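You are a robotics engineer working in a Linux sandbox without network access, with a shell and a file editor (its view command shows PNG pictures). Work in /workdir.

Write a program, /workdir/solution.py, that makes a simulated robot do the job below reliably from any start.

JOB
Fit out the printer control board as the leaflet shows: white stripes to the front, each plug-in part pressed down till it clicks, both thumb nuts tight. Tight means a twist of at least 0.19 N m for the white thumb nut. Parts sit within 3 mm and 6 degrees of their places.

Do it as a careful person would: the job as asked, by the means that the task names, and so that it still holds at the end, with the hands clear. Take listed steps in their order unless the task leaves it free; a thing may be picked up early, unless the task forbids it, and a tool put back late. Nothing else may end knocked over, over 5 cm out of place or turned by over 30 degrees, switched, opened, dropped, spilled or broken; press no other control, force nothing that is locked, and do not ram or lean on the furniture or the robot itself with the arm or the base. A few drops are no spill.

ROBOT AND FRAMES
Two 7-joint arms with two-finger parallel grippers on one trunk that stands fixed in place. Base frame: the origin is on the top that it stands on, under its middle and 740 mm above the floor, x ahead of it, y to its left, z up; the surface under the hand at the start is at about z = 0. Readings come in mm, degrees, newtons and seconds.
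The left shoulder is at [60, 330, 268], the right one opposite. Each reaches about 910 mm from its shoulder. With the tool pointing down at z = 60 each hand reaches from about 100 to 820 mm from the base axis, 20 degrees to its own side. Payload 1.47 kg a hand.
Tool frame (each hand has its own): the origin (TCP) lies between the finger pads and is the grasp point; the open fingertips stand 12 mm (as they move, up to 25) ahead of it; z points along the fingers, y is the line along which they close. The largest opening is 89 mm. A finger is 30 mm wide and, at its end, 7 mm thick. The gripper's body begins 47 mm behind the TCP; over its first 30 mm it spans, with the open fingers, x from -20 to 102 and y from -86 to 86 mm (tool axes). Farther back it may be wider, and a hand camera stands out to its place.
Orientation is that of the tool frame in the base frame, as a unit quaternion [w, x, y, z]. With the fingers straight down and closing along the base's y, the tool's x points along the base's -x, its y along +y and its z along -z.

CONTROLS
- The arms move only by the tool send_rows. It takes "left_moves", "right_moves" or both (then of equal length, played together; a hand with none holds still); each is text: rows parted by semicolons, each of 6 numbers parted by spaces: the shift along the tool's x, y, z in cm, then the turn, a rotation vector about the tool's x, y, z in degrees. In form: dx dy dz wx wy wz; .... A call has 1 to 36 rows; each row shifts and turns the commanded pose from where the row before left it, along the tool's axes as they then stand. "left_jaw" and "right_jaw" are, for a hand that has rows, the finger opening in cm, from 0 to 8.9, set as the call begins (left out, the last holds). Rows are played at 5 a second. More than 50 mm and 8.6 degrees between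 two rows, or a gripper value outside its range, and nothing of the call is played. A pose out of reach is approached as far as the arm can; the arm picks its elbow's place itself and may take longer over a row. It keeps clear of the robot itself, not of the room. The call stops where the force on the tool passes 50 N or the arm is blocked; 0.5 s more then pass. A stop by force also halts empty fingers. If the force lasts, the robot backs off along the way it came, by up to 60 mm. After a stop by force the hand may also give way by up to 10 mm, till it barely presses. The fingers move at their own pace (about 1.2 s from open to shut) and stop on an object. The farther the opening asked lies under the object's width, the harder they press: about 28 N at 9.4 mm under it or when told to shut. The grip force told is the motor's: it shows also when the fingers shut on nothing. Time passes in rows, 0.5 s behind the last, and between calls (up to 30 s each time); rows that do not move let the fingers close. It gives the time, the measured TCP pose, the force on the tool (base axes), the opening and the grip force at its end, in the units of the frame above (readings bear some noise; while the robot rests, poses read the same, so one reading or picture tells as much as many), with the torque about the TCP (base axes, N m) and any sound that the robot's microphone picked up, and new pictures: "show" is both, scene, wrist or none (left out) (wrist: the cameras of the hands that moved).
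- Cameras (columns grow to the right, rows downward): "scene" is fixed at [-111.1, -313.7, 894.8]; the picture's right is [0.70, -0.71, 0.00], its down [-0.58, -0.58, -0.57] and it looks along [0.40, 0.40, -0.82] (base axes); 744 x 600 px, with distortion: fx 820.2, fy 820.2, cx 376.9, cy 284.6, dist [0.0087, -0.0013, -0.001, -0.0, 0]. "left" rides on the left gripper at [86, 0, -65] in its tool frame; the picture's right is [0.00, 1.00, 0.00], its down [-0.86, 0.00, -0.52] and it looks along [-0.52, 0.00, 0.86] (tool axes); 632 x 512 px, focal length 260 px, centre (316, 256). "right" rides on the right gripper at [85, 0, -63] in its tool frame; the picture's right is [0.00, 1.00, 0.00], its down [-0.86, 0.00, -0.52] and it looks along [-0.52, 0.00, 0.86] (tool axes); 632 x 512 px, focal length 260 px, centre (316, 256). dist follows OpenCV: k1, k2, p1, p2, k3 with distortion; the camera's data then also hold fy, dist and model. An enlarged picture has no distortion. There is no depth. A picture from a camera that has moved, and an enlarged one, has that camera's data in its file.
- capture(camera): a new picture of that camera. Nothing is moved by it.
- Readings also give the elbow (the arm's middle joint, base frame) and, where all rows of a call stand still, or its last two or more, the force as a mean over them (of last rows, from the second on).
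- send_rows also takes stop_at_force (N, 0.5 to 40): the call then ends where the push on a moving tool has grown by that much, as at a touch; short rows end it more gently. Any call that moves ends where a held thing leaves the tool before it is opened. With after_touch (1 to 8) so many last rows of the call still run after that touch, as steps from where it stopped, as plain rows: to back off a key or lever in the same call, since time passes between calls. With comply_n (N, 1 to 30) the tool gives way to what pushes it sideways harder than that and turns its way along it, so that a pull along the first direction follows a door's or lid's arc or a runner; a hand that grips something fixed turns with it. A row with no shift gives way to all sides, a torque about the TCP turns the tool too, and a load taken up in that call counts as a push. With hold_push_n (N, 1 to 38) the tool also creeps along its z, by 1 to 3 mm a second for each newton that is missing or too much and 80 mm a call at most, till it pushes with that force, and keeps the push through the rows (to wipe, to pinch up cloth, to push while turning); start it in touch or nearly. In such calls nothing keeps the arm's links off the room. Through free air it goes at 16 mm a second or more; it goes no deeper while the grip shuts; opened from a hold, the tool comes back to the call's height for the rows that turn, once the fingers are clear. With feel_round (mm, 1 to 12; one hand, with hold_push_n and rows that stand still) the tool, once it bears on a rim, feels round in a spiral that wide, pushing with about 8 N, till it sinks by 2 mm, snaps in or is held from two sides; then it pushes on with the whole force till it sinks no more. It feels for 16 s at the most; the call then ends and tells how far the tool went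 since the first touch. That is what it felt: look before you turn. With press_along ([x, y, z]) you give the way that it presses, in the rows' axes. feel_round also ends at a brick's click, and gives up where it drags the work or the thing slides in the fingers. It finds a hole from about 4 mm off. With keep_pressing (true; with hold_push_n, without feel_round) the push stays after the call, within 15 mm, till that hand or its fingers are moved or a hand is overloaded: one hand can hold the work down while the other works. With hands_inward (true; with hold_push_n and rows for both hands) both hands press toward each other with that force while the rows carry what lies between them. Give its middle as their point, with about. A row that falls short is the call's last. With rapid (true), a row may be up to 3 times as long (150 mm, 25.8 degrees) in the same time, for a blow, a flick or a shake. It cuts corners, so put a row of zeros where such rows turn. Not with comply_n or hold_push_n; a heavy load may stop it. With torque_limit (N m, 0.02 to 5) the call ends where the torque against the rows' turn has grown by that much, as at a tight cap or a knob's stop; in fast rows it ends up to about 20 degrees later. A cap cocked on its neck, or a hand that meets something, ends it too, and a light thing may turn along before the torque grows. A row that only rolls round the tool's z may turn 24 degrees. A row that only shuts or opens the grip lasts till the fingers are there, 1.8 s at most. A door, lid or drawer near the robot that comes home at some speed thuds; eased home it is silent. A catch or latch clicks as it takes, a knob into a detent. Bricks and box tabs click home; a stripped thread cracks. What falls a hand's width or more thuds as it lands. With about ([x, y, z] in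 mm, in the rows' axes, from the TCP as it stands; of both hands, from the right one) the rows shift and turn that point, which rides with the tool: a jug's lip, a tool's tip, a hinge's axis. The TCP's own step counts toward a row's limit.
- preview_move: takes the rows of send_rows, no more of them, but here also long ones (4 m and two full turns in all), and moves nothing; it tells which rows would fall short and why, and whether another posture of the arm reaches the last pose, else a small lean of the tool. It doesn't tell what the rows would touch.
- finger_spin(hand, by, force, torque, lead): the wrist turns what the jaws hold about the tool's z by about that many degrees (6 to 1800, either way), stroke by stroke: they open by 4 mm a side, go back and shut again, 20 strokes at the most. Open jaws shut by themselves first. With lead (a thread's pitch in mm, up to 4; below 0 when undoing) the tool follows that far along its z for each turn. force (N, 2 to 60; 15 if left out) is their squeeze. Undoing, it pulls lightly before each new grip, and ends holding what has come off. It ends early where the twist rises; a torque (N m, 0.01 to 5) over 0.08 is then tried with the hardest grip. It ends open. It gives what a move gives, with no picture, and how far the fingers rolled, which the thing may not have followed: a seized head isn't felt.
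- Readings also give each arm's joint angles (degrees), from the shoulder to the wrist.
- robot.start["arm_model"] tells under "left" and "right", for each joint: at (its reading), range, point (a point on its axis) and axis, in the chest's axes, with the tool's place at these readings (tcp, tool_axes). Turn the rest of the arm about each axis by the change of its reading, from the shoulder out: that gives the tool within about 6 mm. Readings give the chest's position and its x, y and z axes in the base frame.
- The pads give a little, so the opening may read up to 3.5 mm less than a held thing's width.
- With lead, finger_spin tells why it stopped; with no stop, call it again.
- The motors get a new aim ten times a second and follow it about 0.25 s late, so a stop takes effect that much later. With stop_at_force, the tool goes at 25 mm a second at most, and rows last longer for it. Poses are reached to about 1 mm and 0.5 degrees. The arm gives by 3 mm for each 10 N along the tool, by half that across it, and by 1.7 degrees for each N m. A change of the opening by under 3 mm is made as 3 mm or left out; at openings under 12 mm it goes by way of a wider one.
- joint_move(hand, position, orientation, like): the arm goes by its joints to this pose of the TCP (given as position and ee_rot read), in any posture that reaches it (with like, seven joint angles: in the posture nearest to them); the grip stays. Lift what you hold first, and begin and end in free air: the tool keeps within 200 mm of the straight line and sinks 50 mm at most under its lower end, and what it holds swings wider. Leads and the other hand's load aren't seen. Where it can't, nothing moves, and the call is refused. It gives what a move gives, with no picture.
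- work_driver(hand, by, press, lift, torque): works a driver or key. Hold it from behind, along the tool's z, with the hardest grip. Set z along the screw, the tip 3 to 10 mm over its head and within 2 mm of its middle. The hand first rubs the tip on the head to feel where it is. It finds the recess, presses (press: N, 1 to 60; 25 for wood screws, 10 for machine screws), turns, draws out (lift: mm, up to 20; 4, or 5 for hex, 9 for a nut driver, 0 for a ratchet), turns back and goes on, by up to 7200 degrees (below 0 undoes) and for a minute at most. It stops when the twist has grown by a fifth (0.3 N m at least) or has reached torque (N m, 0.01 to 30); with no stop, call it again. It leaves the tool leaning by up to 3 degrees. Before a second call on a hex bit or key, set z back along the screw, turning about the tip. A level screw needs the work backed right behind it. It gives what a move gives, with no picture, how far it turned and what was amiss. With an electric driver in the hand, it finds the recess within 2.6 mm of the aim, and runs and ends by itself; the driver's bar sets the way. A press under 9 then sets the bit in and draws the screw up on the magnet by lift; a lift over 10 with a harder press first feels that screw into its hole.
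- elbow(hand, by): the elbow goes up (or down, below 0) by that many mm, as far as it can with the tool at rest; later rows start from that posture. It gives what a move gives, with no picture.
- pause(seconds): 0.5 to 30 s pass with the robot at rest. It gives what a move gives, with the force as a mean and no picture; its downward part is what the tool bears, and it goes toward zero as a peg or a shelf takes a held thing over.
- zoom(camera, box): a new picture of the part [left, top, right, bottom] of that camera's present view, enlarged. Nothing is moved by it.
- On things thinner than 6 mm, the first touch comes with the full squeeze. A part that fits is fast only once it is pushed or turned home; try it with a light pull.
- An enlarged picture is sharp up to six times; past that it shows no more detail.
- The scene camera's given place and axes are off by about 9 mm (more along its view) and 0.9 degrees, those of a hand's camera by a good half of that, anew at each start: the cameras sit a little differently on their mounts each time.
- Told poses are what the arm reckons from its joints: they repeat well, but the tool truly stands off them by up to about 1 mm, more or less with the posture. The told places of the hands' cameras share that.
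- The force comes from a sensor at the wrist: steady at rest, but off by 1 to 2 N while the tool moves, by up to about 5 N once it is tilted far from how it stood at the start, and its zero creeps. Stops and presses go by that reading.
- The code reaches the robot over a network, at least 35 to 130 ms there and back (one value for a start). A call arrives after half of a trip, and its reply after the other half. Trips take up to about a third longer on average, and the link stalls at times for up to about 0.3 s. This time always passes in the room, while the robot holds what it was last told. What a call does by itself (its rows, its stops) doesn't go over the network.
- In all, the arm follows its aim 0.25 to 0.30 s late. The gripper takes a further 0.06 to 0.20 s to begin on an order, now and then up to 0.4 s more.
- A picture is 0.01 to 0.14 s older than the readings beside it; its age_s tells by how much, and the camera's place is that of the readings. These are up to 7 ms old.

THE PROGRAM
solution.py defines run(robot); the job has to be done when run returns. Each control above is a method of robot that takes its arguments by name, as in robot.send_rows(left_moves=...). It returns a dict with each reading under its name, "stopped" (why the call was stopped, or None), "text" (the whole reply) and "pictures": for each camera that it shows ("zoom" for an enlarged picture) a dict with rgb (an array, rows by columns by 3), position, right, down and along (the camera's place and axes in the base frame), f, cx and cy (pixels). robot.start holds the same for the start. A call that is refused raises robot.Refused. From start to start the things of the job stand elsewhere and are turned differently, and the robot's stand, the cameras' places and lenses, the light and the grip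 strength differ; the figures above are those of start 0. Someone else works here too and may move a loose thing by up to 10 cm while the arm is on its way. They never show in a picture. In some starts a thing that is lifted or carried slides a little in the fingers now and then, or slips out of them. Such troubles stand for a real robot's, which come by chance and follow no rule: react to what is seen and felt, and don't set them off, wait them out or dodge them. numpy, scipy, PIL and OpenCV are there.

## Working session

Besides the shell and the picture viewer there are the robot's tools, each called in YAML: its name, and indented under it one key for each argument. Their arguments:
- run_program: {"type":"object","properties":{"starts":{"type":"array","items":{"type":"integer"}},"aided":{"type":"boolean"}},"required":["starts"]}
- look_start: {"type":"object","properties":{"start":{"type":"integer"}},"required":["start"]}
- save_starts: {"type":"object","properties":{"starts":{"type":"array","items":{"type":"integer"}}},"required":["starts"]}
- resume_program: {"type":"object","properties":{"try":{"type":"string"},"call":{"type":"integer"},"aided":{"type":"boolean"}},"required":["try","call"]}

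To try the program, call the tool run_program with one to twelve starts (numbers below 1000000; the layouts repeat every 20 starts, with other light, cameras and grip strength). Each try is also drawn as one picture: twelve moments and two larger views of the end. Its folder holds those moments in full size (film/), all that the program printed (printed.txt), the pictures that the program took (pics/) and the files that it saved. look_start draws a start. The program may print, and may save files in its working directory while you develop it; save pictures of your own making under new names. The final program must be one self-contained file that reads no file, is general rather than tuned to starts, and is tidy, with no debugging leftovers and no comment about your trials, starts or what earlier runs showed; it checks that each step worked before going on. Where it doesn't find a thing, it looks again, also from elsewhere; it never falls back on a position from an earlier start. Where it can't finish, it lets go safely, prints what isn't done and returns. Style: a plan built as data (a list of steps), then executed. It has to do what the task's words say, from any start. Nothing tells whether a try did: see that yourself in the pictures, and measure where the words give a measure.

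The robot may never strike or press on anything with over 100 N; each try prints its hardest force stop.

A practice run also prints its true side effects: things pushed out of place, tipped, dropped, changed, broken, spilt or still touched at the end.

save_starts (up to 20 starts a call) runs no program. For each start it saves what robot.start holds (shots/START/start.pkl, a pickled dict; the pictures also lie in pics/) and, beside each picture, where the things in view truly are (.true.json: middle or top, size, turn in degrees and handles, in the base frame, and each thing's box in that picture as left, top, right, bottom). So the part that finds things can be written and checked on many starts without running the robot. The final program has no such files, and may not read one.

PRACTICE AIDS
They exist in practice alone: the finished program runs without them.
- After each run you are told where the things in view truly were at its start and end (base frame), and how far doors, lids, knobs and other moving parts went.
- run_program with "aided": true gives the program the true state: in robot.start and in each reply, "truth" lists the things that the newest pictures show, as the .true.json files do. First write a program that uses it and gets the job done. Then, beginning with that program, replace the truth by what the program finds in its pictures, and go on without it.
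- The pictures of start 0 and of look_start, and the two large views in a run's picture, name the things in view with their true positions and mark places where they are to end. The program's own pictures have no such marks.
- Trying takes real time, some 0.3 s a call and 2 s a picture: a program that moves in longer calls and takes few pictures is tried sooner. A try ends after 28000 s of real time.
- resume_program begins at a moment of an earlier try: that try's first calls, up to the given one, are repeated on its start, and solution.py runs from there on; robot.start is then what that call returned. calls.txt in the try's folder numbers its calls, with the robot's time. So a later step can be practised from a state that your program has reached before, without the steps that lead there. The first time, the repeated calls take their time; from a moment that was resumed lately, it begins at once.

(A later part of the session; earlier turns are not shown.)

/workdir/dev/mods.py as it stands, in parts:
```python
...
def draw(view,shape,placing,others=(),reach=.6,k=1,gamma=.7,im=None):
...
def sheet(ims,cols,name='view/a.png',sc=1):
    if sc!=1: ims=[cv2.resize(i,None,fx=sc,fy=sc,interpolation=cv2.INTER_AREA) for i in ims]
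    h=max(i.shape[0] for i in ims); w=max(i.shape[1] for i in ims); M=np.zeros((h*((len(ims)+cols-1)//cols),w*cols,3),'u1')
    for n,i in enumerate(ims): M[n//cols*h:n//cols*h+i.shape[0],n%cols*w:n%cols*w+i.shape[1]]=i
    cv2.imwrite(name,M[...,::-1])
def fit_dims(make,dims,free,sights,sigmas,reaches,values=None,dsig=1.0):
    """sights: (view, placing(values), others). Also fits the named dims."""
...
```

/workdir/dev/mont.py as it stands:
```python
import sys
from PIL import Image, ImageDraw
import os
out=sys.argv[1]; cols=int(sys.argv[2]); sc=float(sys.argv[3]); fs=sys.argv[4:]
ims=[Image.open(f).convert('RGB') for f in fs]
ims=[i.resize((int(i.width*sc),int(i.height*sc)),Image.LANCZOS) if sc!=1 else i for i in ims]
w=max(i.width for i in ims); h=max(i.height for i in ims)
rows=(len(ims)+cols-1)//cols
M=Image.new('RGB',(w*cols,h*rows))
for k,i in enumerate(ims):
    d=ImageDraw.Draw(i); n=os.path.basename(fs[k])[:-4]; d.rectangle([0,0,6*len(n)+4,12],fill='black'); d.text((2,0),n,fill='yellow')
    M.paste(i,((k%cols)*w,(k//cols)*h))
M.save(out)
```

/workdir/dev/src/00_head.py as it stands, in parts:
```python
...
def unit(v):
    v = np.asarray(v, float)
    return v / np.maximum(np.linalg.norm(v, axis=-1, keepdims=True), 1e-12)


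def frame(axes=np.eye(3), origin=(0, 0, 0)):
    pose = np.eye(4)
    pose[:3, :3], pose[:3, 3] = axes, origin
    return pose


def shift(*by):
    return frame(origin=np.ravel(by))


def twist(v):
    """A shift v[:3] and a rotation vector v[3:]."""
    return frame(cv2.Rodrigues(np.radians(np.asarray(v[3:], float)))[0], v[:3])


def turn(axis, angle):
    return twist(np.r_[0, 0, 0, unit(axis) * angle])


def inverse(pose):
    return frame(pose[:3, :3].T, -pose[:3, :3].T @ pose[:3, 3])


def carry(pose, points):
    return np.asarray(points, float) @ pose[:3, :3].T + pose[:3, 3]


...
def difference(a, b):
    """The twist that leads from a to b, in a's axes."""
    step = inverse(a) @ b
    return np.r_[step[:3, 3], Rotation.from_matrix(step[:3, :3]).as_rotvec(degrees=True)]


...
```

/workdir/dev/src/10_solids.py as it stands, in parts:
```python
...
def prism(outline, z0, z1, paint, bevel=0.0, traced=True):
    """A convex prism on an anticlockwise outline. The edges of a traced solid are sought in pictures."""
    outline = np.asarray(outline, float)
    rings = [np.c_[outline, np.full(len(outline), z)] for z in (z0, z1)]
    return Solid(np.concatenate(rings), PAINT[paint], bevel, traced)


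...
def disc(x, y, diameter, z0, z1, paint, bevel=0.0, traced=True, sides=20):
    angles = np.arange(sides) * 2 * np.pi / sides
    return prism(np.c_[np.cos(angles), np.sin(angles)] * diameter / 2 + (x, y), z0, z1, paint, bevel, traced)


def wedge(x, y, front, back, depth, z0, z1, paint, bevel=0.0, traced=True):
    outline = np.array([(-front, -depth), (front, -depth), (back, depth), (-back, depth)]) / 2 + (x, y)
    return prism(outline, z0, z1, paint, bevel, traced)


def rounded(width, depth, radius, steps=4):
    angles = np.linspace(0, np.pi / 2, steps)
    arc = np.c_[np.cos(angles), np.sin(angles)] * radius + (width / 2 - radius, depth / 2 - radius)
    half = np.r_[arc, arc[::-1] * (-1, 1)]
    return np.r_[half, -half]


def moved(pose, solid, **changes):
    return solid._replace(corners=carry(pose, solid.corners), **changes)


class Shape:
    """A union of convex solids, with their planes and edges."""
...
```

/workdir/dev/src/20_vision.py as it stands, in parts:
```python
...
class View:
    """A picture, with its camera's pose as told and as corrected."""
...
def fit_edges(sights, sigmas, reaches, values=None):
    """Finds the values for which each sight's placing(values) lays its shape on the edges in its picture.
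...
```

```bash
cd /workdir && cat > dev/t1.py <<'EOF'
import sys; sys.path.insert(0,'dev')
from mods import *
P=pickle.load(open('runs/005_start0/pics.pkl','rb'))
for i,p in enumerate(P): print(i,p['hand'],round(p['f']),p.get('w'),np.round(p['tool'][0]), [k for k in p if k not in('rgb','f','cx','cy','position','right','down','along','tool','hand')])
sheet([np.clip((p['rgb']/255.)**.6*255,0,255).astype('u1') for p in P[:9]],3,sc=.8)
d=pickle.load(open('shots/0/start.pkl','rb')); print(d['arm_model']['left']); print([k for k in d])
EOF
python3 dev/t1.py; python3 dev/mont.py view/b.png 5 0.42 shots/{0,1,2,3,4,5,6,7,8,9,10,11,12,13,14,15,16,17,18,19}/pics/000_scene.png
```

```text
0 right 322 88.8 [ 226. -286.   86.] ['age_s', 'w']
1 right 322 60.0 [ 226. -286.   86.] ['age_s', 'w']
2 right 322 40.0 [ 226. -286.   86.] ['age_s', 'w']
3 right 322 30.0 [ 226. -286.   86.] ['age_s', 'w']
4 right 322 20.0 [ 226. -286.   86.] ['age_s', 'w']
5 right 322 12.0 [ 226. -286.   86.] ['age_s', 'w']
6 right 322 4.0 [ 226. -286.   86.] ['age_s', 'w']
7 right 322 0.0 [ 226. -286.   86.] ['age_s', 'w']
8 left 260 None [332.  33. 186.] ['age_s', 'other']
9 right 260 None [ 329. -115.  248.] ['age_s', 'other']
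10 left 260 None [332.  33. 186.] ['age_s', 'other']
11 right 260 None [328. -91. 234.] ['age_s', 'other']
12 right 468 20.4 [332. -92. 231.] ['age_s', 'other', 'w']
13 right 1191 20.4 [332. -92. 231.] ['age_s', 'other', 'w']
14 right 466 20.4 [332. -91. 232.] ['age_s', 'other', 'w']
15 right 1191 20.4 [332. -91. 232.] ['age_s', 'other', 'w']
16 right 469 45.6 [331. -92. 232.] ['age_s', 'other', 'w']
17 right 1191 45.6 [331. -92. 232.] ['age_s', 'other', 'w']
18 right 470 45.6 [330. -92. 233.] ['age_s', 'other', 'w']
19 right 1201 45.6 [330. -92. 233.] ['age_s', 'other', 'w']
20 right 470 88.0 [330. -92. 233.] ['age_s', 'other', 'w']
21 right 1201 88.0 [330. -92. 233.] ['age_s', 'other', 'w']
22 right 473 88.0 [330. -93. 234.] ['age_s', 'other', 'w']
23 right 1210 88.0 [330. -93. 234.] ['age_s', 'other', 'w']
{'at': [63.96, -32.28, -26.19, 126.81, -13.88, 82.81, -136.81], 'range': [[-175.0, 175.0], [-116.0, 118.0], [-175.0, 175.0], [-3.0, 181.0], [-175.0, 175.0], [-95.0, 178.0], [-175.0, 175.0]], 'point': [[60.0, 330.0, 0.0], [60.0, 330.0, 0.0], [-8.7, 470.6, 247.8], [29.6, 445.0, 272.9], [297.1, 219.8, 305.5], [297.1, 219.8, 305.5], [352.9, 167.9, 208.7]], 'axis': [[0.0, 0.0, -1.0], [0.8985, 0.4389, 0.0], [0.2344, -0.4798, -0.8455], [0.6425, 0.7291, -0.2357], [-0.7245, 0.6782, 0.123], [0.6836, 0.7299, 0.0024], [-0.0032, -0.0003, 1.0]], 'slides': [False, False, False, False, False, False, False], 'tcp': [353.4, 167.9, 58.9], 'tool_axes': [[-1.0, -0.0011, -0.0032], [-0.0011, 1.0, 0.0003], [0.0032, 0.0003, -1.0]]}
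['stopped', 'text', 'clock', 'left_position', 'left_ee_rot', 'left_wrist_force', 'left_ft_torque', 'left_width', 'left_grasp_force', 'left_joint angles', 'left_elbow', 'right_position', 'right_ee_rot', 'right_wrist_force', 'right_ft_torque', 'right_width', 'right_grasp_force', 'right_joint angles', 'right_elbow', 'chest position', 'chest axes', 'pictures', 'arm_model']
```

View /workdir/view/a.png

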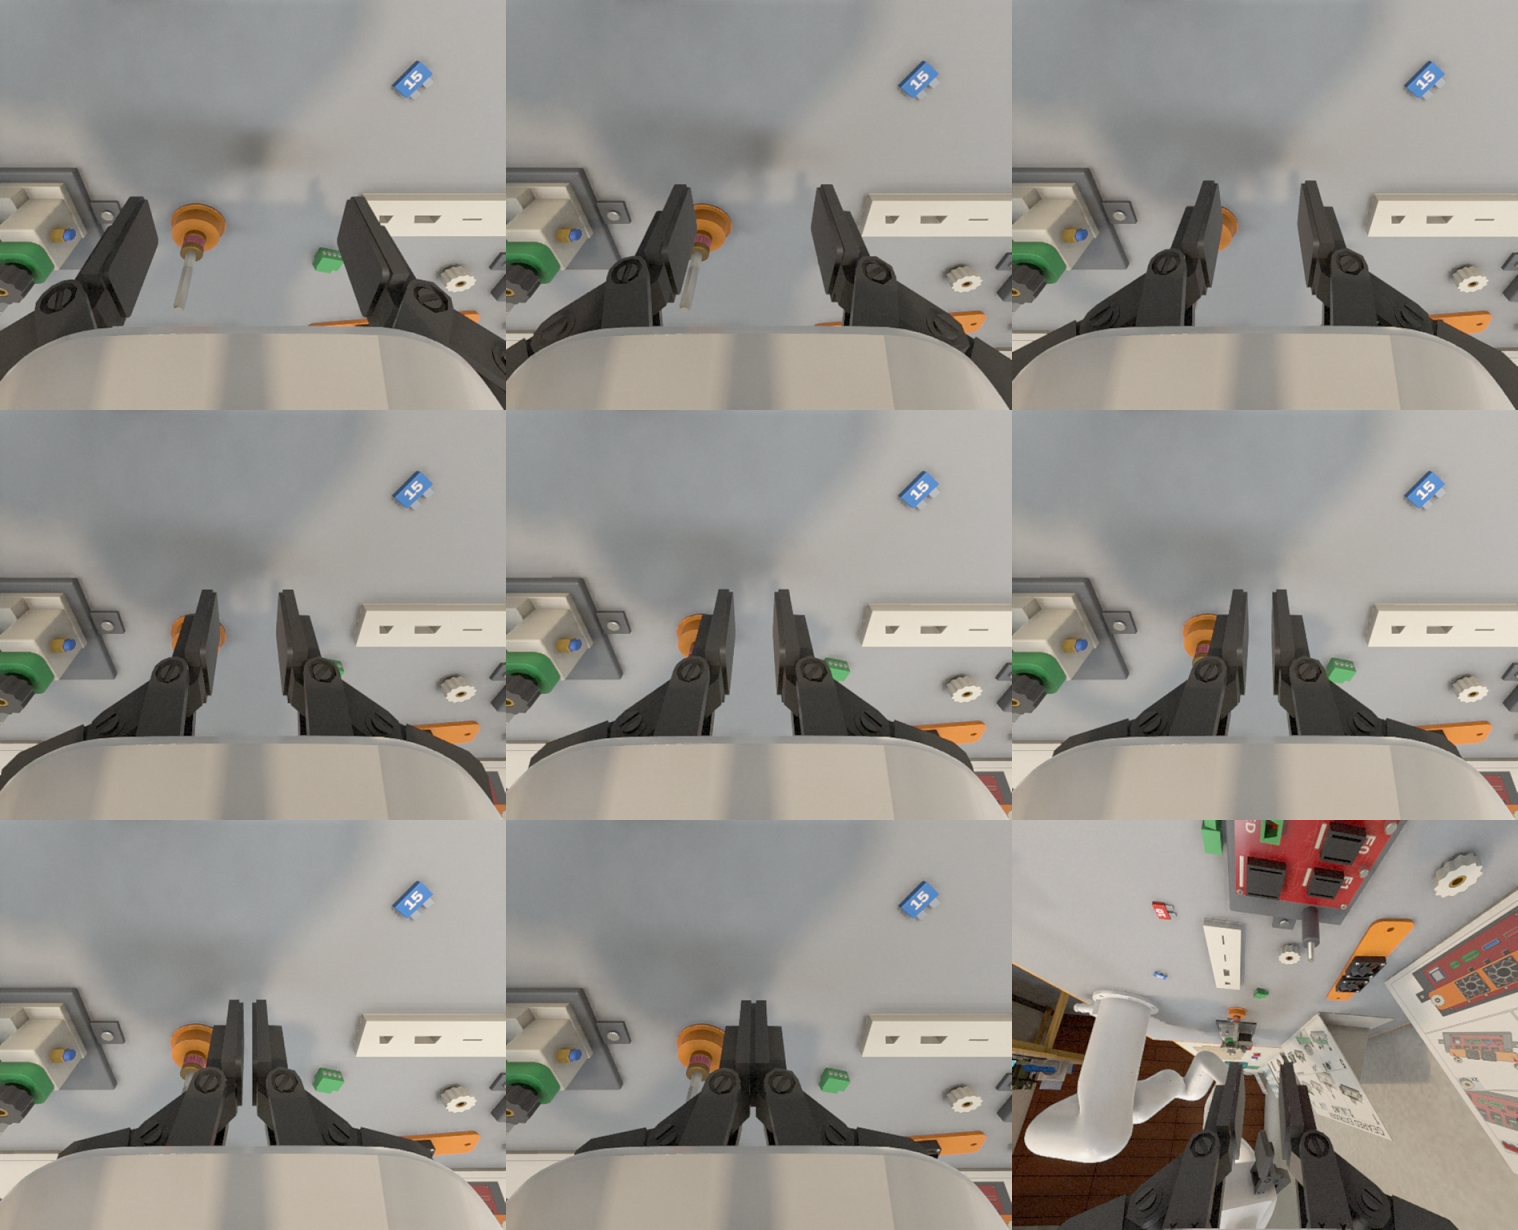

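View /workdir/view/b.png

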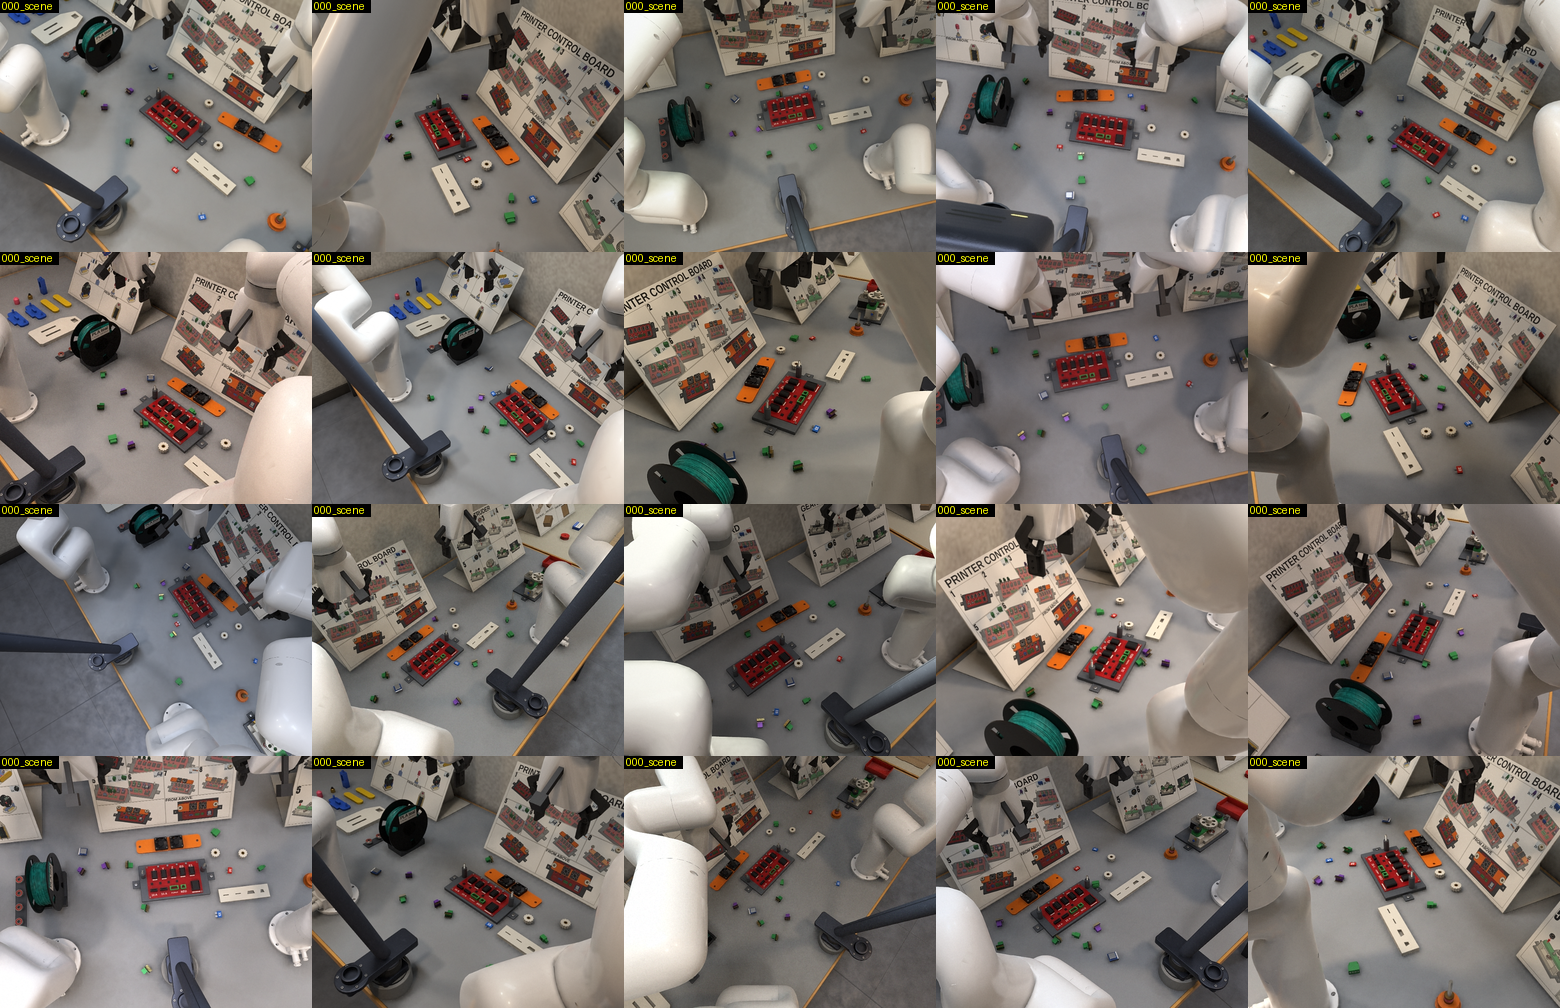

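```bash
cd /workdir && cat > dev/t1.py <<'EOF'
import sys; sys.path.insert(0,'dev')
from mods import *
_,xb=pickle.load(open('dev/board_fit.pkl','rb')); CL,CR=twist(xb[:6]),twist(xb[6:12])
P=pickle.load(open('runs/005_start0/pics.pkl','rb'))[:8]
reach=lambda w:np.sqrt(55**2-(w/2-9)**2)-29.6
O=lambda k:type('o',(),k)
SIDE=frame(np.c_[X,-Z,Y])
def finger(**k):
    g=O(k)
    S=[prism(rounded(g.pw,40,g.pr)+(0,20+g.pt),g.y0,2,'black'),prism(rounded(g.w,42,g.r)+(0,21+g.t),2,g.y1,'black',.3),box(0,25+g.bt,g.bw,50,g.y1,g.y2,'black',.3),
       box(0,60,30,50,1,26,'black',traced=False)]
    return Shape([moved(SIDE,s) for s in S])
D=dict(pw=30,pr=3,pt=1,y0=0,w=32,r=4,t=0,y1=6,bt=9,bw=16,y2=13)
sights=[]
for p in P:
    v=View(p,CR); T=frame(p['tool'][1],p['tool'][0])
    for a in (0,180):
        sights.append((v,lambda x,v=v,T=T,a=a,w=p['w']: inverse(v.pose)@T@twist(x)@turn(Z,a)@shift(0,w/2,reach(w)),()))
sg=[1,1,.01,.2,.2,.2]
D,x=fit_dims(finger,D,list(D),sights,sg,(2,1.5,1,.7,.5,.4,.4),dsig=2)
print(x)
sh=finger(**D); ims=[]
for i in (0,2,4):
    im=None
    for v,p,o in sights[2*i:2*i+2]: im=draw(v,sh,p(x),k=2.4,im=im,gamma=.5)
    ims.append(im[500:950])
sheet(ims,1)
EOF
python3 dev/t1.py
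```

```text
support 0.74 med 0.03
pw=29.25(±0.46), pr=2.94(±0.75), pt=1.60(±0.32), y0=0.06(±0.14), w=31.86(±0.67), r=5.04(±0.64), t=-0.29(±0.36), y1=6.87, bt=9.46(±0.36), bw=15.90(±0.66), y2=13.81
[ 0.37  0.11 -0.   -0.03 -0.22  0.21]
```

View /workdir/view/a.png

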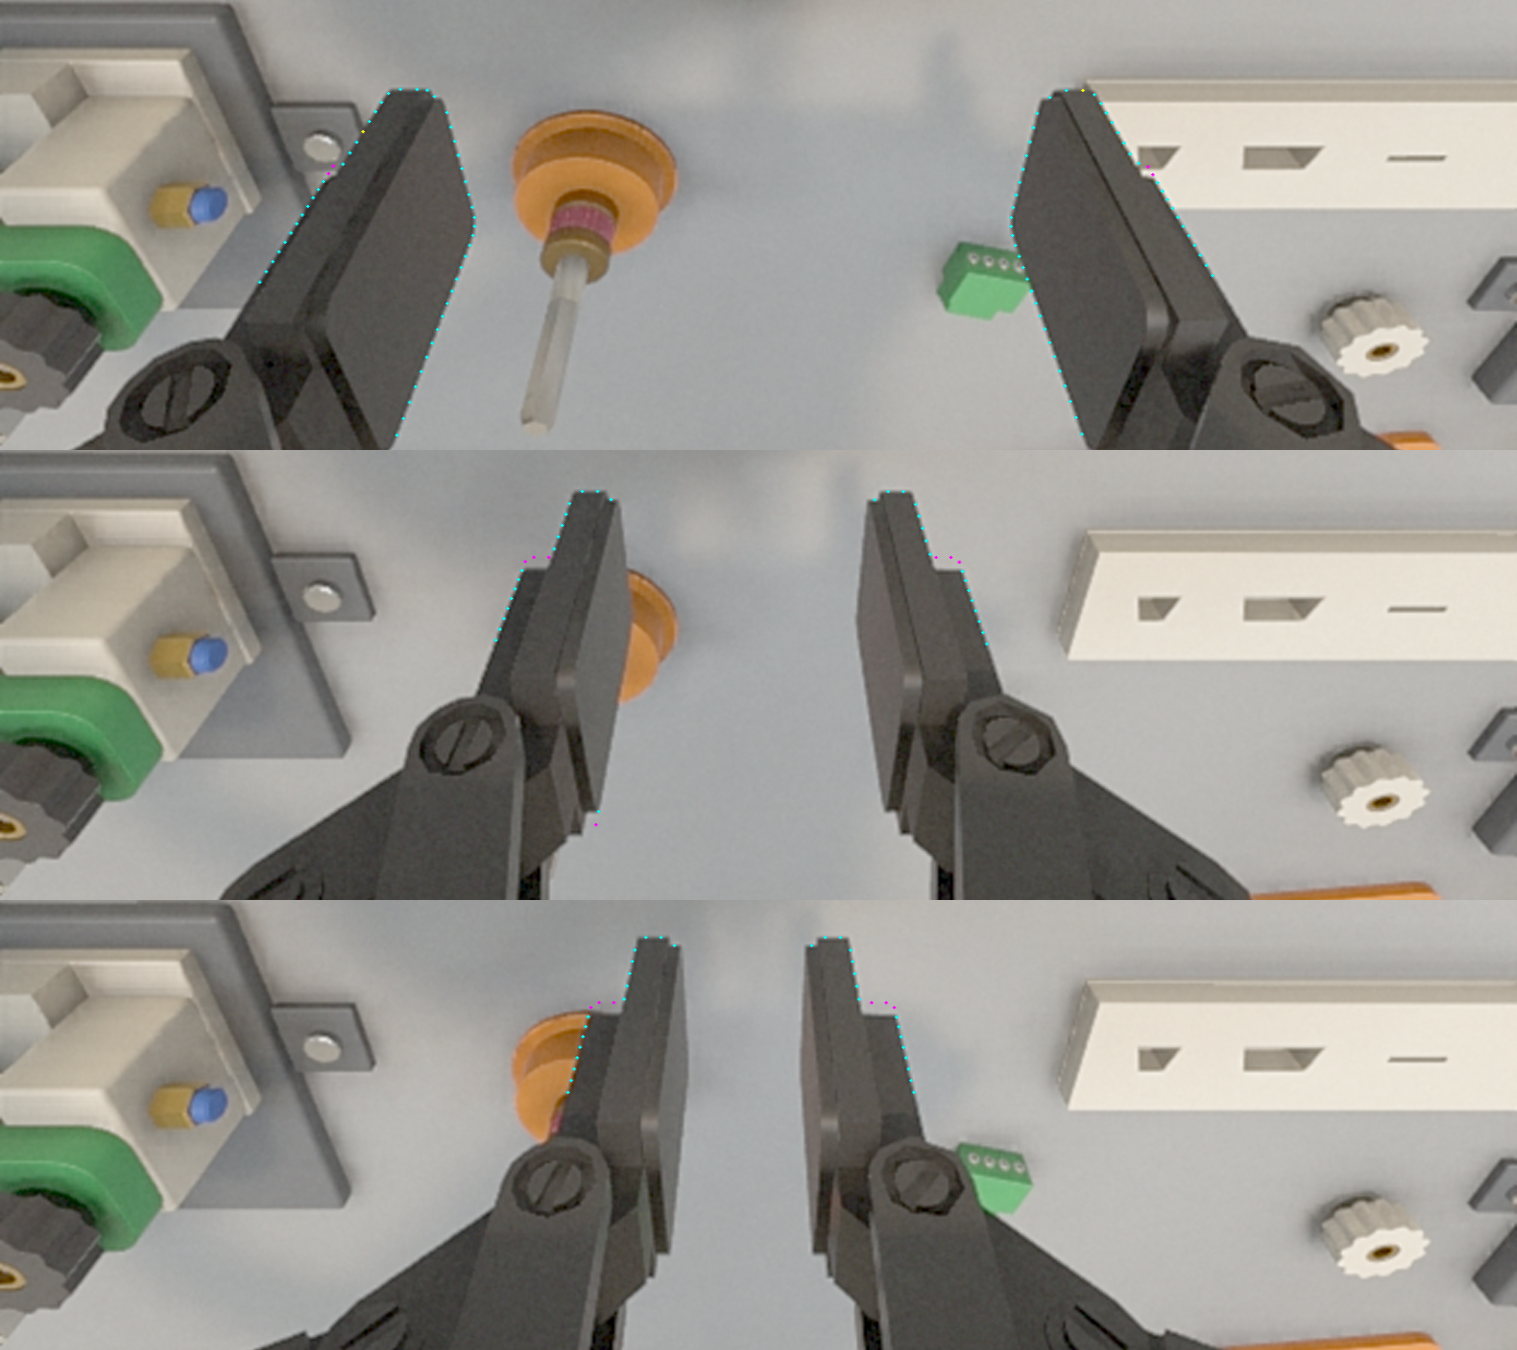

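```bash
cd /workdir && cat > dev/src/30_catalogue.py <<'EOF'


# ---------------------------------------------------------------- the kit and the fingers

PCB_TOP, SOCKET_TOP, POST_TOP, STUD_TOP = 12.4, 20.7, 45.7, 62.7
DRIVER_SOCKETS = {name: (28 * (i - 2), 20) for i, name in enumerate(("X", "Y", "Z", "E0", "E1"))}
FUSE_SOCKETS = {"10 A": (-63, -27), "15 A": (-34, -27)}
TERMINAL_SOCKETS = {"POWER": (-3, -27), "BED": (24, -27)}
RADIO_SOCKET = (60, -27)
STUDS = {"left stud": (-90, 20), "right stud": (90, 20)}
FRONT_FACE = frame(np.c_[X, Z, -Y])


def pin_socket(x, y, width, depth, rows_apart, slot, stripe, stripe_y):
    slots = [box(x + side * rows_apart / 2, y, 1.7, slot, SOCKET_TOP, SOCKET_TOP + 0.02, "shade") for side in (-1, 1)]
    return [box(x, y, width, depth, PCB_TOP, SOCKET_TOP, "black", 0.3), *slots,
            box(x, y + stripe_y, stripe, 2.67, PCB_TOP, PCB_TOP + 0.02, "white")]


def board_shape():
    solids = [box(0, 0, 203.4, 111.5, 0, 10.4, "slate", 1), box(0, 0, 160, 100, 10.4, PCB_TOP, "pcb")]
    for x, y in DRIVER_SOCKETS.values():
        solids += pin_socket(x, y, 17.9, 23.4, 12.7, 19.2, 14.2, -14.3)
    solids += pin_socket(*RADIO_SOCKET, 25.55, 28.4, 20.32, 24.3, 24.2, -18.3)
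    for x, y in FUSE_SOCKETS.values():
        solids += [box(x, y, 21.5, 8, PCB_TOP, SOCKET_TOP, "black", 0.3),
                   box(x, y, 15.25, 1.72, SOCKET_TOP, SOCKET_TOP + 0.02, "shade")]
    for (x, y), width in zip(TERMINAL_SOCKETS.values(), (25.5, 15.4)):
        solids.append(box(x, y, width, 12.45, PCB_TOP, SOCKET_TOP + 0.1, "green", 0.3))
    for x, y in STUDS.values():
        solids += [disc(x, y, 15.9, 10.4, POST_TOP, "slate", 0.5), disc(x, y, 6, POST_TOP, STUD_TOP, "steel", 0.5, sides=12),
                   box(np.sign(x) * 111, 0, 20, 22, 0, 5, "slate", traced=False)]
    solids += [box(x, -6.5, 6.93, 6.93, PCB_TOP, PCB_TOP + 1.7, "black") for x in (-66.5, -41.5, -16.5, 8.5)]
    solids += [disc(x, 44, 5.6, PCB_TOP, PCB_TOP + 6, "steel", traced=False, sides=8) for x in (-42, -14, 14, 42)]
    return Shape(solids)


def headers(rows_apart, pins):
    solids = []
    for x in (-rows_apart / 2, rows_apart / 2):
        solids.append(box(x, 0, 2.56, 2.54 * pins, 6, 8.5, "black", 0.26))
        solids += [box(x, 2.54 * (i - (pins - 1) / 2), 0.87, 0.87, 0, 6, "gold") for i in range(pins)]
    return solids


def driver_shape(paint):
    return Shape(headers(12.7, 8) + [box(0, 0, 15.3, 20.2, 8.5, 10.1, paint, 0.2),
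                                     box(0, 2.23, 10.3, 13.3, 10.1, 22.4, paint),
                                     box(0, -8.17, 14.5, 3.3, 10.1, 10.13, "white")])


def radio_shape():
    return Shape(headers(20.32, 10) + [box(0, 0, 22.8, 25.3, 8.5, 10.1, "navy", 0.2),
                                       box(0, 2.5, 15.9, 17.9, 10.1, 14.3, "steel", 0.4),
                                       box(0, -10.7, 22.2, 3.4, 10.1, 10.13, "white")])


def fuse_shape(paint):
    return Shape([box(0, 0, 19, 5.2, 6.4, 18.95, paint, 0.65)] + [box(x, 0, 5, 0.9, 0, 6.4, "steel") for x in (-4.7, 4.7)])


def terminal_shape(width):
    return Shape([box(0, 0, width, 12.45, 8, 23, "green", 0.6), wedge(0, 0, width - 1.4, width - 6.2, 7.8, 0, 8, "green", 0.6)])


def bridge_shape():
    fans = [prism(rounded(39.8, 39.8, 2.7) + (x, 0), 4.8, 14.8, "black", 0.3) for x in (-24, 24)]
    holes = [disc(x, 0, 7.35, 4.8, 4.82, "table", sides=12) for x in (-90, 90)]
    return Shape([prism(rounded(202, 44, 9.7), 0, 4.8, "orange", 0.3)] + fans + holes)


def nut_shape():
    lobe = prism([(11.6, -3.2), (13.8, -0.57), (13.8, 0.57), (11.6, 3.2)], 4.8, 14.55, "white")
    return Shape([disc(0, 0, 17.8, 0, 4.8, "white"), disc(0, 0, 24, 4.8, 14.55, "white", traced=False, sides=12),
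                  disc(0, 0, 10.45, 14.55, 14.8, "gold", sides=16), disc(0, 0, 6.7, 14.8, 14.82, "black", sides=12)]
                 + [moved(turn(Z, angle), lobe) for angle in range(0, 360, 30)])


@dataclass(eq=False)
class Kind:
    """A kind of thing. Heights are on its own z.

    paint: the colour by which it is spotted. period: the turn after which it looks the same.
    head: the heights for the fingertips of the hand that fits it, best first.
    waist: the height up to which the hand that picks it up may cover it, so that its head stays free.
    """
    name: str
    shape: Shape
    paint: str
    period: int = 360
    head: tuple = ()
    waist: float = 0.0
    depth: float = 0.0


BOARD = Kind("board", board_shape(), "pcb")
GREEN_DRIVER = Kind("green driver", driver_shape("green"), "green", 360, (13,), 10.5, 6)
PURPLE_DRIVER = Kind("purple driver", driver_shape("purple"), "purple", 360, (13,), 10.5, 6)
RED_FUSE = Kind("red fuse", fuse_shape("red"), "red", 180, (13,), 10.5, 6.4)
BLUE_FUSE = Kind("blue fuse", fuse_shape("blue"), "blue", 180, (13,), 10.5, 6.4)
WIDE_BLOCK = Kind("wide terminal block", terminal_shape(22), "green", 360, (15.5,), 13, 8)
NARROW_BLOCK = Kind("narrow terminal block", terminal_shape(11.9), "green", 360, (15.5,), 13, 8)
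RADIO = Kind("radio module", radio_shape(), "blue", 360, (7.2, 11), 8.5, 6)
BRIDGE = Kind("fan bridge", bridge_shape(), "orange", 180, (6.5, 9, 11.5), 4)
NUT = Kind("thumb nut", nut_shape(), "white", 30, (6.5, 9), 4)
HOLDER = Kind("plug holder", Shape([box(0, 0, 148, 40, 0, 10.5, "white", 0.5)]), "white", 180)
KINDS = (GREEN_DRIVER, PURPLE_DRIVER, RED_FUSE, BLUE_FUSE, WIDE_BLOCK, NARROW_BLOCK, RADIO, BRIDGE, NUT, HOLDER)

CAMERA_MOUNT = frame(np.c_[Y, unit((-0.856, 0, -0.518)), unit((-0.518, 0, 0.856))], (86, 0, -65))
FINGER_HALF_WIDTH, WIDEST = 15.5, 88.0


def tip_reach(opening):
    """How far the fingertips stand ahead of the TCP."""
    return np.sqrt(55 ** 2 - (opening / 2 - 9) ** 2) - 29.6


def both_fingers(opening):
    """Each finger's frame in the tool's: its origin at the tip, on the pad, and y outward."""
    return [turn(Z, side) @ shift(0, opening / 2, tip_reach(opening)) for side in (0, 180)]


def fingers_shape(opening):
    layers = (prism(rounded(30, 40, 3) + (0, 21.3), 0, 2, "black"), prism(rounded(32, 42, 5) + (0, 20.8), 2, 6.9, "black", 0.3),
              box(0, 37.5, 16, 50, 6.9, 13.85, "black", 0.3), box(0, 60, 30, 56, 1, 28, "black", traced=False))
    return Shape(moved(finger @ inverse(FRONT_FACE), layer) for finger in both_fingers(opening) for layer in layers)


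def finger_balls(opening):
    """Small balls (x, y, z, radius) that trace the skin of both fingers."""
    plate = itertools.product(np.linspace(-14.5, 14.5, 7), (1, 3.5, 6), (-1, -6, -12, -19, -27))
    block = itertools.product((-7, 0, 7), (10, 13), (-13, -19, -27))
    points = np.concatenate([carry(finger, [*plate, *block][:0] or SKIN) for finger in both_fingers(opening)])
    return np.c_[points, np.ones(len(points))]


def hand_balls(opening):
    """Balls that cover the hand behind its fingers."""
    half, tip = opening / 2, tip_reach(opening)
    sides = [(0, half + 10, tip - 42, 17), (0, half + 29, tip - 62, 16), (0, half / 2 + 35, -68, 20),
             (0, 28, -65, 28), (0, 22, -100, 36)]
    middle = [(0, 0, -65, 28), (0, 0, -135, 48), (0, 0, -175, 45), (-46, 0, -97, 26), (92, 0, -75, 26),
              (66, 0, -103, 20), (0, 0, -215, 50), (0, 0, -260, 55)]
    return np.r_[sides, np.multiply(sides, (1, -1, 1, 1)), middle]
EOF
python3 - <<'EOF'
import re
p='/workdir/dev/src/30_catalogue.py'; s=open(p).read()
s=s.replace('''    plate = itertools.product(np.linspace(-14.5, 14.5, 7), (1, 3.5, 6), (-1, -6, -12, -19, -27))
    block = itertools.product((-7, 0, 7), (10, 13), (-13, -19, -27))
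    points = np.concatenate([carry(finger, [*plate, *block][:0] or SKIN) for finger in both_fingers(opening)])
''','''    skin = [*itertools.product(np.linspace(-14.5, 14.5, 7), (1, 6), (-1, -5, -10, -17, -26)),
            *itertools.product((-7, 0, 7), (10, 13), (-13, -19, -27))]
    points = np.concatenate([carry(finger, skin) for finger in both_fingers(opening)])
''')
open(p,'w').write(s)
EOF
cat > dev/t1.py <<'EOF'
import sys; sys.path.insert(0,'dev')
from mods import *
print(fingers_shape(20).low,fingers_shape(20).high, BOARD.shape.planes.shape, finger_balls(20).shape)
ims=[]
for s in (0,5,12,17):
    d=pickle.load(open(f'shots/{s}/start.pkl','rb'))
    ims+=[d['pictures'][h]['rgb'] for h in HANDS]
sheet(ims,4,sc=.62)
print(d['text'][:600]); print(d['chest axes'])
EOF
python3 dev/t1.py; cat runs/006_start0/calls.txt | cut -c1-200 | head -20
```

```text
[-16.   -38.   -62.61] [16.   38.   25.59] (340, 4) (176, 4)
clock: 0.0
left_position: [376.8, 106.8, 308.8]
left_ee_rot: [0.001, -0.001, 1.0, 0.0]
left_wrist_force: [0.0, 0.0, 0.0]
left_ft_torque: [0.0, 0.0, 0.0]
left_width: 88.8
left_grasp_force: 0.1
left_joint angles: [50.1, -18.3, -12.8, 121.7, -4.1, 76.1, -141.0]
left_elbow: [41.0, 370.9, 562.0]
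right_position: [368.6, -280.1, 331.3]
right_ee_rot: [0.0, 0.0, 1.0, 0.0]
right_wrist_force: [0.0, 0.0, 0.0]
right_ft_torque: [0.0, 0.0, 0.0]
right_width: 88.8
right_grasp_force: 0.1
right_joint angles: [71.1, -48.3, -39.7, 127.6, -28.5, 92.8, -139.3]
right_elbow: [30.1, -523.2, 492.8]
chest position: [0.2,
[[1.0, 0.0004, 0.0], [-0.0004, 1.0, 0.0], [0.0, 0.0, 1.0]]
1 2.1 s joint_move
2 3.0 s send_rows
3 8.7 s send_rows
4 9.4 s send_rows
5 10.7 s send_rows
6 14.8 s send_rows
7 15.6 s send_rows
8 16.9 s send_rows
9 20.0 s send_rows
10 20.7 s send_rows
11 22.0 s send_rows
12 25.3 s send_rows
13 26.1 s send_rows
14 27.4 s send_rows
15 30.5 s send_rows
16 31.3 s send_rows
17 32.5 s send_rows
18 35.7 s send_rows
19 36.5 s send_rows
20 37.8 s send_rows
```

View /workdir/view/a.png

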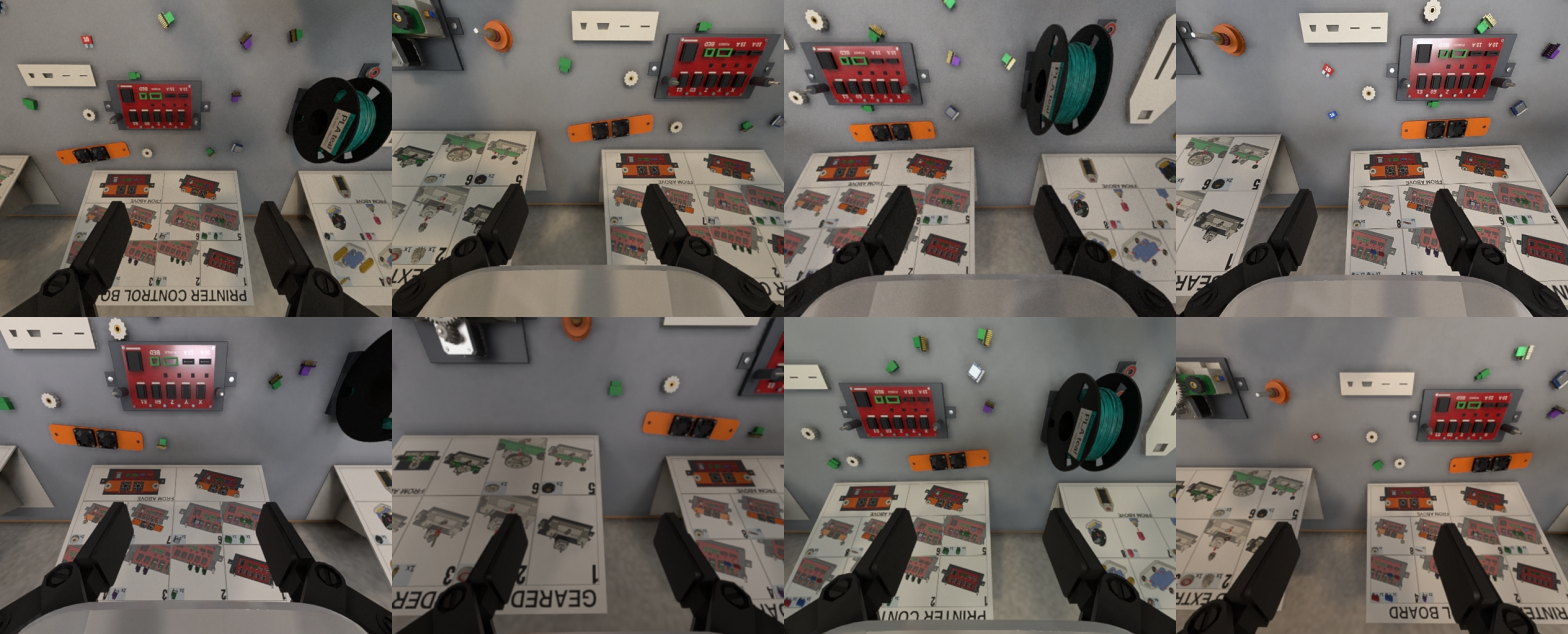

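```bash
cd /workdir && cat > dev/t1.py <<'EOF'
import sys; sys.path.insert(0,'dev')
from mods import *
for s in range(20):
    d=pickle.load(open(f'shots/{s}/start.pkl','rb')); o=[]
    for h in HANDS:
        q=d[h+'_ee_rot']; T=frame(Rotation.from_quat(q[1:]+q[:1]).as_matrix(),d[h+'_position']); p=d['pictures'][h]
        o.append(f"{difference(CAMERA_MOUNT,inverse(T)@View(p).told).round(1)} {p['f']} {p['cx']} {p['rgb'].shape[:2]} {p.get('dist')}")
    print(s,*o)
print(list(p))
EOF
python3 dev/t1.py
```

```text
0 [ 0.8 -0.7 -1.1  0.   0.1  0. ] 260.4 316.0 (512, 632) None [-0.2  0.6  1.7 -0.   0.1 -0. ] 260.4 316.0 (512, 632) None
1 [ 1.1 -0.5 -0.7  0.1 -0.  -0.1] 260.4 316.0 (512, 632) None [-0.1  0.  -0.4  0.  -0.1 -0. ] 260.4 316.0 (512, 632) None
2 [ 0.3 -1.2 -0.9  0.   0.1 -0.1] 260.4 316.0 (512, 632) None [ 0.1  0.4 -0.2  0.   0.   0. ] 260.4 316.0 (512, 632) None
3 [-1.1 -0.6 -0.9  0.1  0.1  0.1] 260.4 316.0 (512, 632) None [ 0.4  0.4 -0.5  0.1  0.1  0.1] 260.4 316.0 (512, 632) None
4 [ 1.  -0.5 -0.8  0.  -0.  -0.1] 260.4 316.0 (512, 632) None [ 0.   0.3 -0.4  0.  -0.  -0.1] 260.4 316.0 (512, 632) None
5 [ 0.2  0.6  0.4  0.1 -0.  -0.1] 260.4 316.0 (512, 632) None [-0.2 -0.2 -0.4  0.1  0.  -0.1] 260.4 316.0 (512, 632) None
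6 [-1.  -0.1 -0.6  0.  -0.1  0. ] 260.4 316.0 (512, 632) None [ 0.4  0.1 -0.5 -0.  -0.  -0. ] 260.4 316.0 (512, 632) None
7 [ 0.9 -0.5 -0.7  0.1 -0.1 -0. ] 260.4 316.0 (512, 632) None [-0.6 -0.1 -0.3  0.1 -0.  -0. ] 260.4 316.0 (512, 632) None
8 [-0.7 -1.  -0.5 -0.   0.1  0.1] 260.4 316.0 (512, 632) None [ 0.4 -0.1 -0.4 -0.   0.1  0. ] 260.4 316.0 (512, 632) None
9 [-0.2 -1.1 -0.8  0.1 -0.   0. ] 260.4 316.0 (512, 632) None [ 0.4 -0.1 -0.2  0.1 -0.1  0. ] 260.4 316.0 (512, 632) None
10 [-0.3 -1.1 -1.3  0.  -0.1  0. ] 260.4 316.0 (512, 632) None [ 0.2  0.5 -0.4  0.  -0.   0.1] 260.4 316.0 (512, 632) None
11 [0.4 0.8 0.4 0.  0.1 0.1] 260.4 316.0 (512, 632) None [-0.4 -0.4 -0.7  0.1  0.2  0. ] 260.4 316.0 (512, 632) None
12 [-0.4  0.5  0.3  0.1 -0.   0. ] 260.4 316.0 (512, 632) None [-0.  -0.7 -0.6  0.1 -0.1  0. ] 260.4 316.0 (512, 632) None
13 [ 1.1 -0.2 -0.6  0.  -0.1  0.1] 260.4 316.0 (512, 632) None [-0.3  0.1 -0.5 -0.  -0.1 -0. ] 260.4 316.0 (512, 632) None
14 [ 0.8 -0.4 -0.3  0.   0.   0.1] 260.4 316.0 (512, 632) None [-0.3 -0.3 -0.3  0.   0.1  0.1] 260.4 316.0 (512, 632) None
15 [-1.1 -1.  -0.7 -0.  -0.1 -0. ] 260.4 316.0 (512, 632) None [ 0.4  0.1 -0.7  0.1 -0.1  0. ] 260.4 316.0 (512, 632) None
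16 [ 0.7 -0.4 -0.3 -0.   0.1 -0.1] 260.4 316.0 (512, 632) None [-0.3  0.4 -0.2 -0.  -0.  -0.1] 260.4 316.0 (512, 632) None
17 [ 1.5  0.4 -0.3  0.1 -0.1 -0. ] 260.4 316.0 (512, 632) None [-0.7 -0.1 -0.5  0.  -0.  -0. ] 260.4 316.0 (512, 632) None
18 [-1.  -0.9 -0.9  0.1 -0.   0.1] 260.4 316.0 (512, 632) None [ 0.6  0.  -0.8  0.1 -0.   0. ] 260.4 316.0 (512, 632) None
19 [-1.4 -0.   3.9  0.  -0.  -0. ] 260.4 316.0 (512, 632) None [ 0.5 -0.2 -0.9  0.1 -0.1  0. ] 260.4 316.0 (512, 632) None
['position', 'right', 'down', 'along', 'f', 'cx', 'cy', 'age_s', 'rgb']
```

```bash
cd /workdir && cat > dev/t1.py <<'EOF'
import sys; sys.path.insert(0,'dev')
from mods import *
for f in ('runs/004_start0/pics.pkl','runs/006_start3/pics.pkl'):
  P=pickle.load(open(f,'rb'))
  for p in P[:40:3]:
    T=frame(p['tool'][1],p['tool'][0]); v=View(p); d=inverse(T)@v.told
    print(p['hand'],(d[:3,3]).round(2),difference(CAMERA_MOUNT,d)[3:].round(2),p['position'],p['along'])
EOF
python3 dev/t1.py
```

```text
left [ 87.76   0.81 -64.49] [-0.02  0.06  0.01] [364.2  81.3 286.4] [-0.01  0.   -1.  ]
left [ 87.31   0.97 -65.26] [-0.04  0.17 -0.03] [219.9  79.9 242.7] [ 0.54  0.   -0.84]
left [ 86.19   1.23 -65.26] [-0.14  0.05  0.  ] [271.7 -29.2 244.3] [ 0.34  0.41 -0.85]
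left [ 85.3    1.14 -65.36] [ 0.06 -0.11 -0.03] [364.4 -62.5 244.4] [ 0.    0.53 -0.85]
left [ 85.28   0.26 -65.5 ] [ 0.03 -0.16 -0.02] [444.9  -0.  260.8] [-0.29  0.3  -0.91]
left [ 85.27  -0.91 -65.57] [ 0.06 -0.12 -0.01] [457.1  81.6 268.9] [-0.34  0.   -0.94]
right [ 85.37  -0.14 -63.88] [0.05 0.19 0.06] [364.9  80.1 283.1] [ 0. -0. -1.]
right [ 84.67  -0.18 -63.85] [-0.06  0.07  0.01] [224.   79.7 244.5] [ 0.53  0.01 -0.85]
right [ 85.11   0.31 -63.88] [ 0.05  0.05 -0.02] [273.9 187.9 242.8] [ 0.34 -0.41 -0.85]
right [ 85.42   0.19 -63.94] [ 0.16  0.09 -0.01] [365.9 222.9 242.7] [-0.   -0.53 -0.85]
right [ 85.87   0.11 -63.86] [ 0.12  0.01 -0.03] [444.8 160.2 259.7] [-0.3  -0.29 -0.91]
right [ 85.13   0.62 -64.28] [0.19 0.08 0.05] [482.3  26.  227.1] [ 0.   -0.53 -0.85]
right [ 85.67   0.06 -63.74] [ 0.11 -0.08 -0.06] [601.6 -89.5 237. ] [-0.46 -0.09 -0.88]
left [ 85.32  -0.55 -64.64] [ 0.17 -0.02 -0.02] [329.5 123.5 153.2] [-0.   -0.97 -0.24]
right [ 85.18   0.02 -64.97] [-0.04 -0.13  0.02] [ 330.3 -134.6  171.1] [-0.    0.97 -0.24]
right [ 85.57  -0.04 -64.8 ] [-0.14  0.01  0.04] [ 330.4 -264.5  257.5] [-0.    0.99 -0.17]
right [ 85.57  -0.04 -64.8 ] [-0.15  0.01  0.04] [ 330.4 -264.5  257.5] [-0.    0.99 -0.17]
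```

```bash
cd /workdir && cat > dev/t1.py <<'EOF'
import sys; sys.path.insert(0,'dev')
from mods import *
P=pickle.load(open('runs/004_start0/pics.pkl','rb'))[:33]
B=shift(355,80,0)@turn(Z,-90); V=[View(p) for p in P]; _,xb=pickle.load(open('dev/board_fit.pkl','rb'))
T=[]
for i in range(11):
    h=0 if i<6 else 1
    base=inverse(V[3*i].told@twist(xb[6*h:6*h+6]+xb[15+i*6:21+i*6]))@shift(365,80,0)@turn(Z,-90)@twist([xb[12],xb[13],0,0,0,xb[14]])
    f=fit_edges([Sight(V[3*i+k],BOARD.shape,lambda x:base@twist(x)) for k in range(3)],[3,3,3,1,1,1],(1.5,.8,.5,.4))
    T.append(base@twist(f.values))
from scipy.optimize import least_squares
for name in ('told','tool'):
  for h,idx in (('left',range(6)),('right',range(6,11))):
    def cam(i):
        p=P[3*i]
        if name=='told': return V[3*i].told
        return frame(V[3*i].told[:3,:3],carry(frame(V[3*i].told[:3,:3]@CAMERA_MOUNT[:3,:3].T,p['tool'][0]),CAMERA_MOUNT[:3,3]))
    res=lambda x:np.array([difference(B@twist(x[6:]),cam(i)@twist(x[:6])@T[i])*[1,1,1,4,4,4] for i in idx]).ravel()
    r=least_squares(res,np.zeros(12)); print(name,h,r.x,'rms',r.fun.reshape(-1,6).std(0))
EOF
python3 dev/t1.py
```

```text
told left [ 1.27 -4.98 -2.27 -0.    0.13 -0.12 -1.43 -0.75  1.14 -0.02  0.05  0.13] rms [0.1  0.07 0.1  0.25 0.18 0.12]
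told right [  1.47   4.19 -14.49  -0.16   0.36  -0.04  -0.21   0.89   1.41   0.05   0.09   0.06] rms [0.08 0.09 0.3  0.2  0.19 0.17]
tool left [ 1.29 -5.67 -1.73 -0.    0.13 -0.11 -0.42  0.22  0.01 -0.02  0.05  0.13] rms [0.15 0.16 0.17 0.25 0.18 0.12]
tool right [  1.27   3.52 -12.02  -0.16   0.37  -0.05   0.03   0.3    0.16   0.04   0.09   0.07] rms [0.14 0.14 0.32 0.2  0.19 0.17]
```

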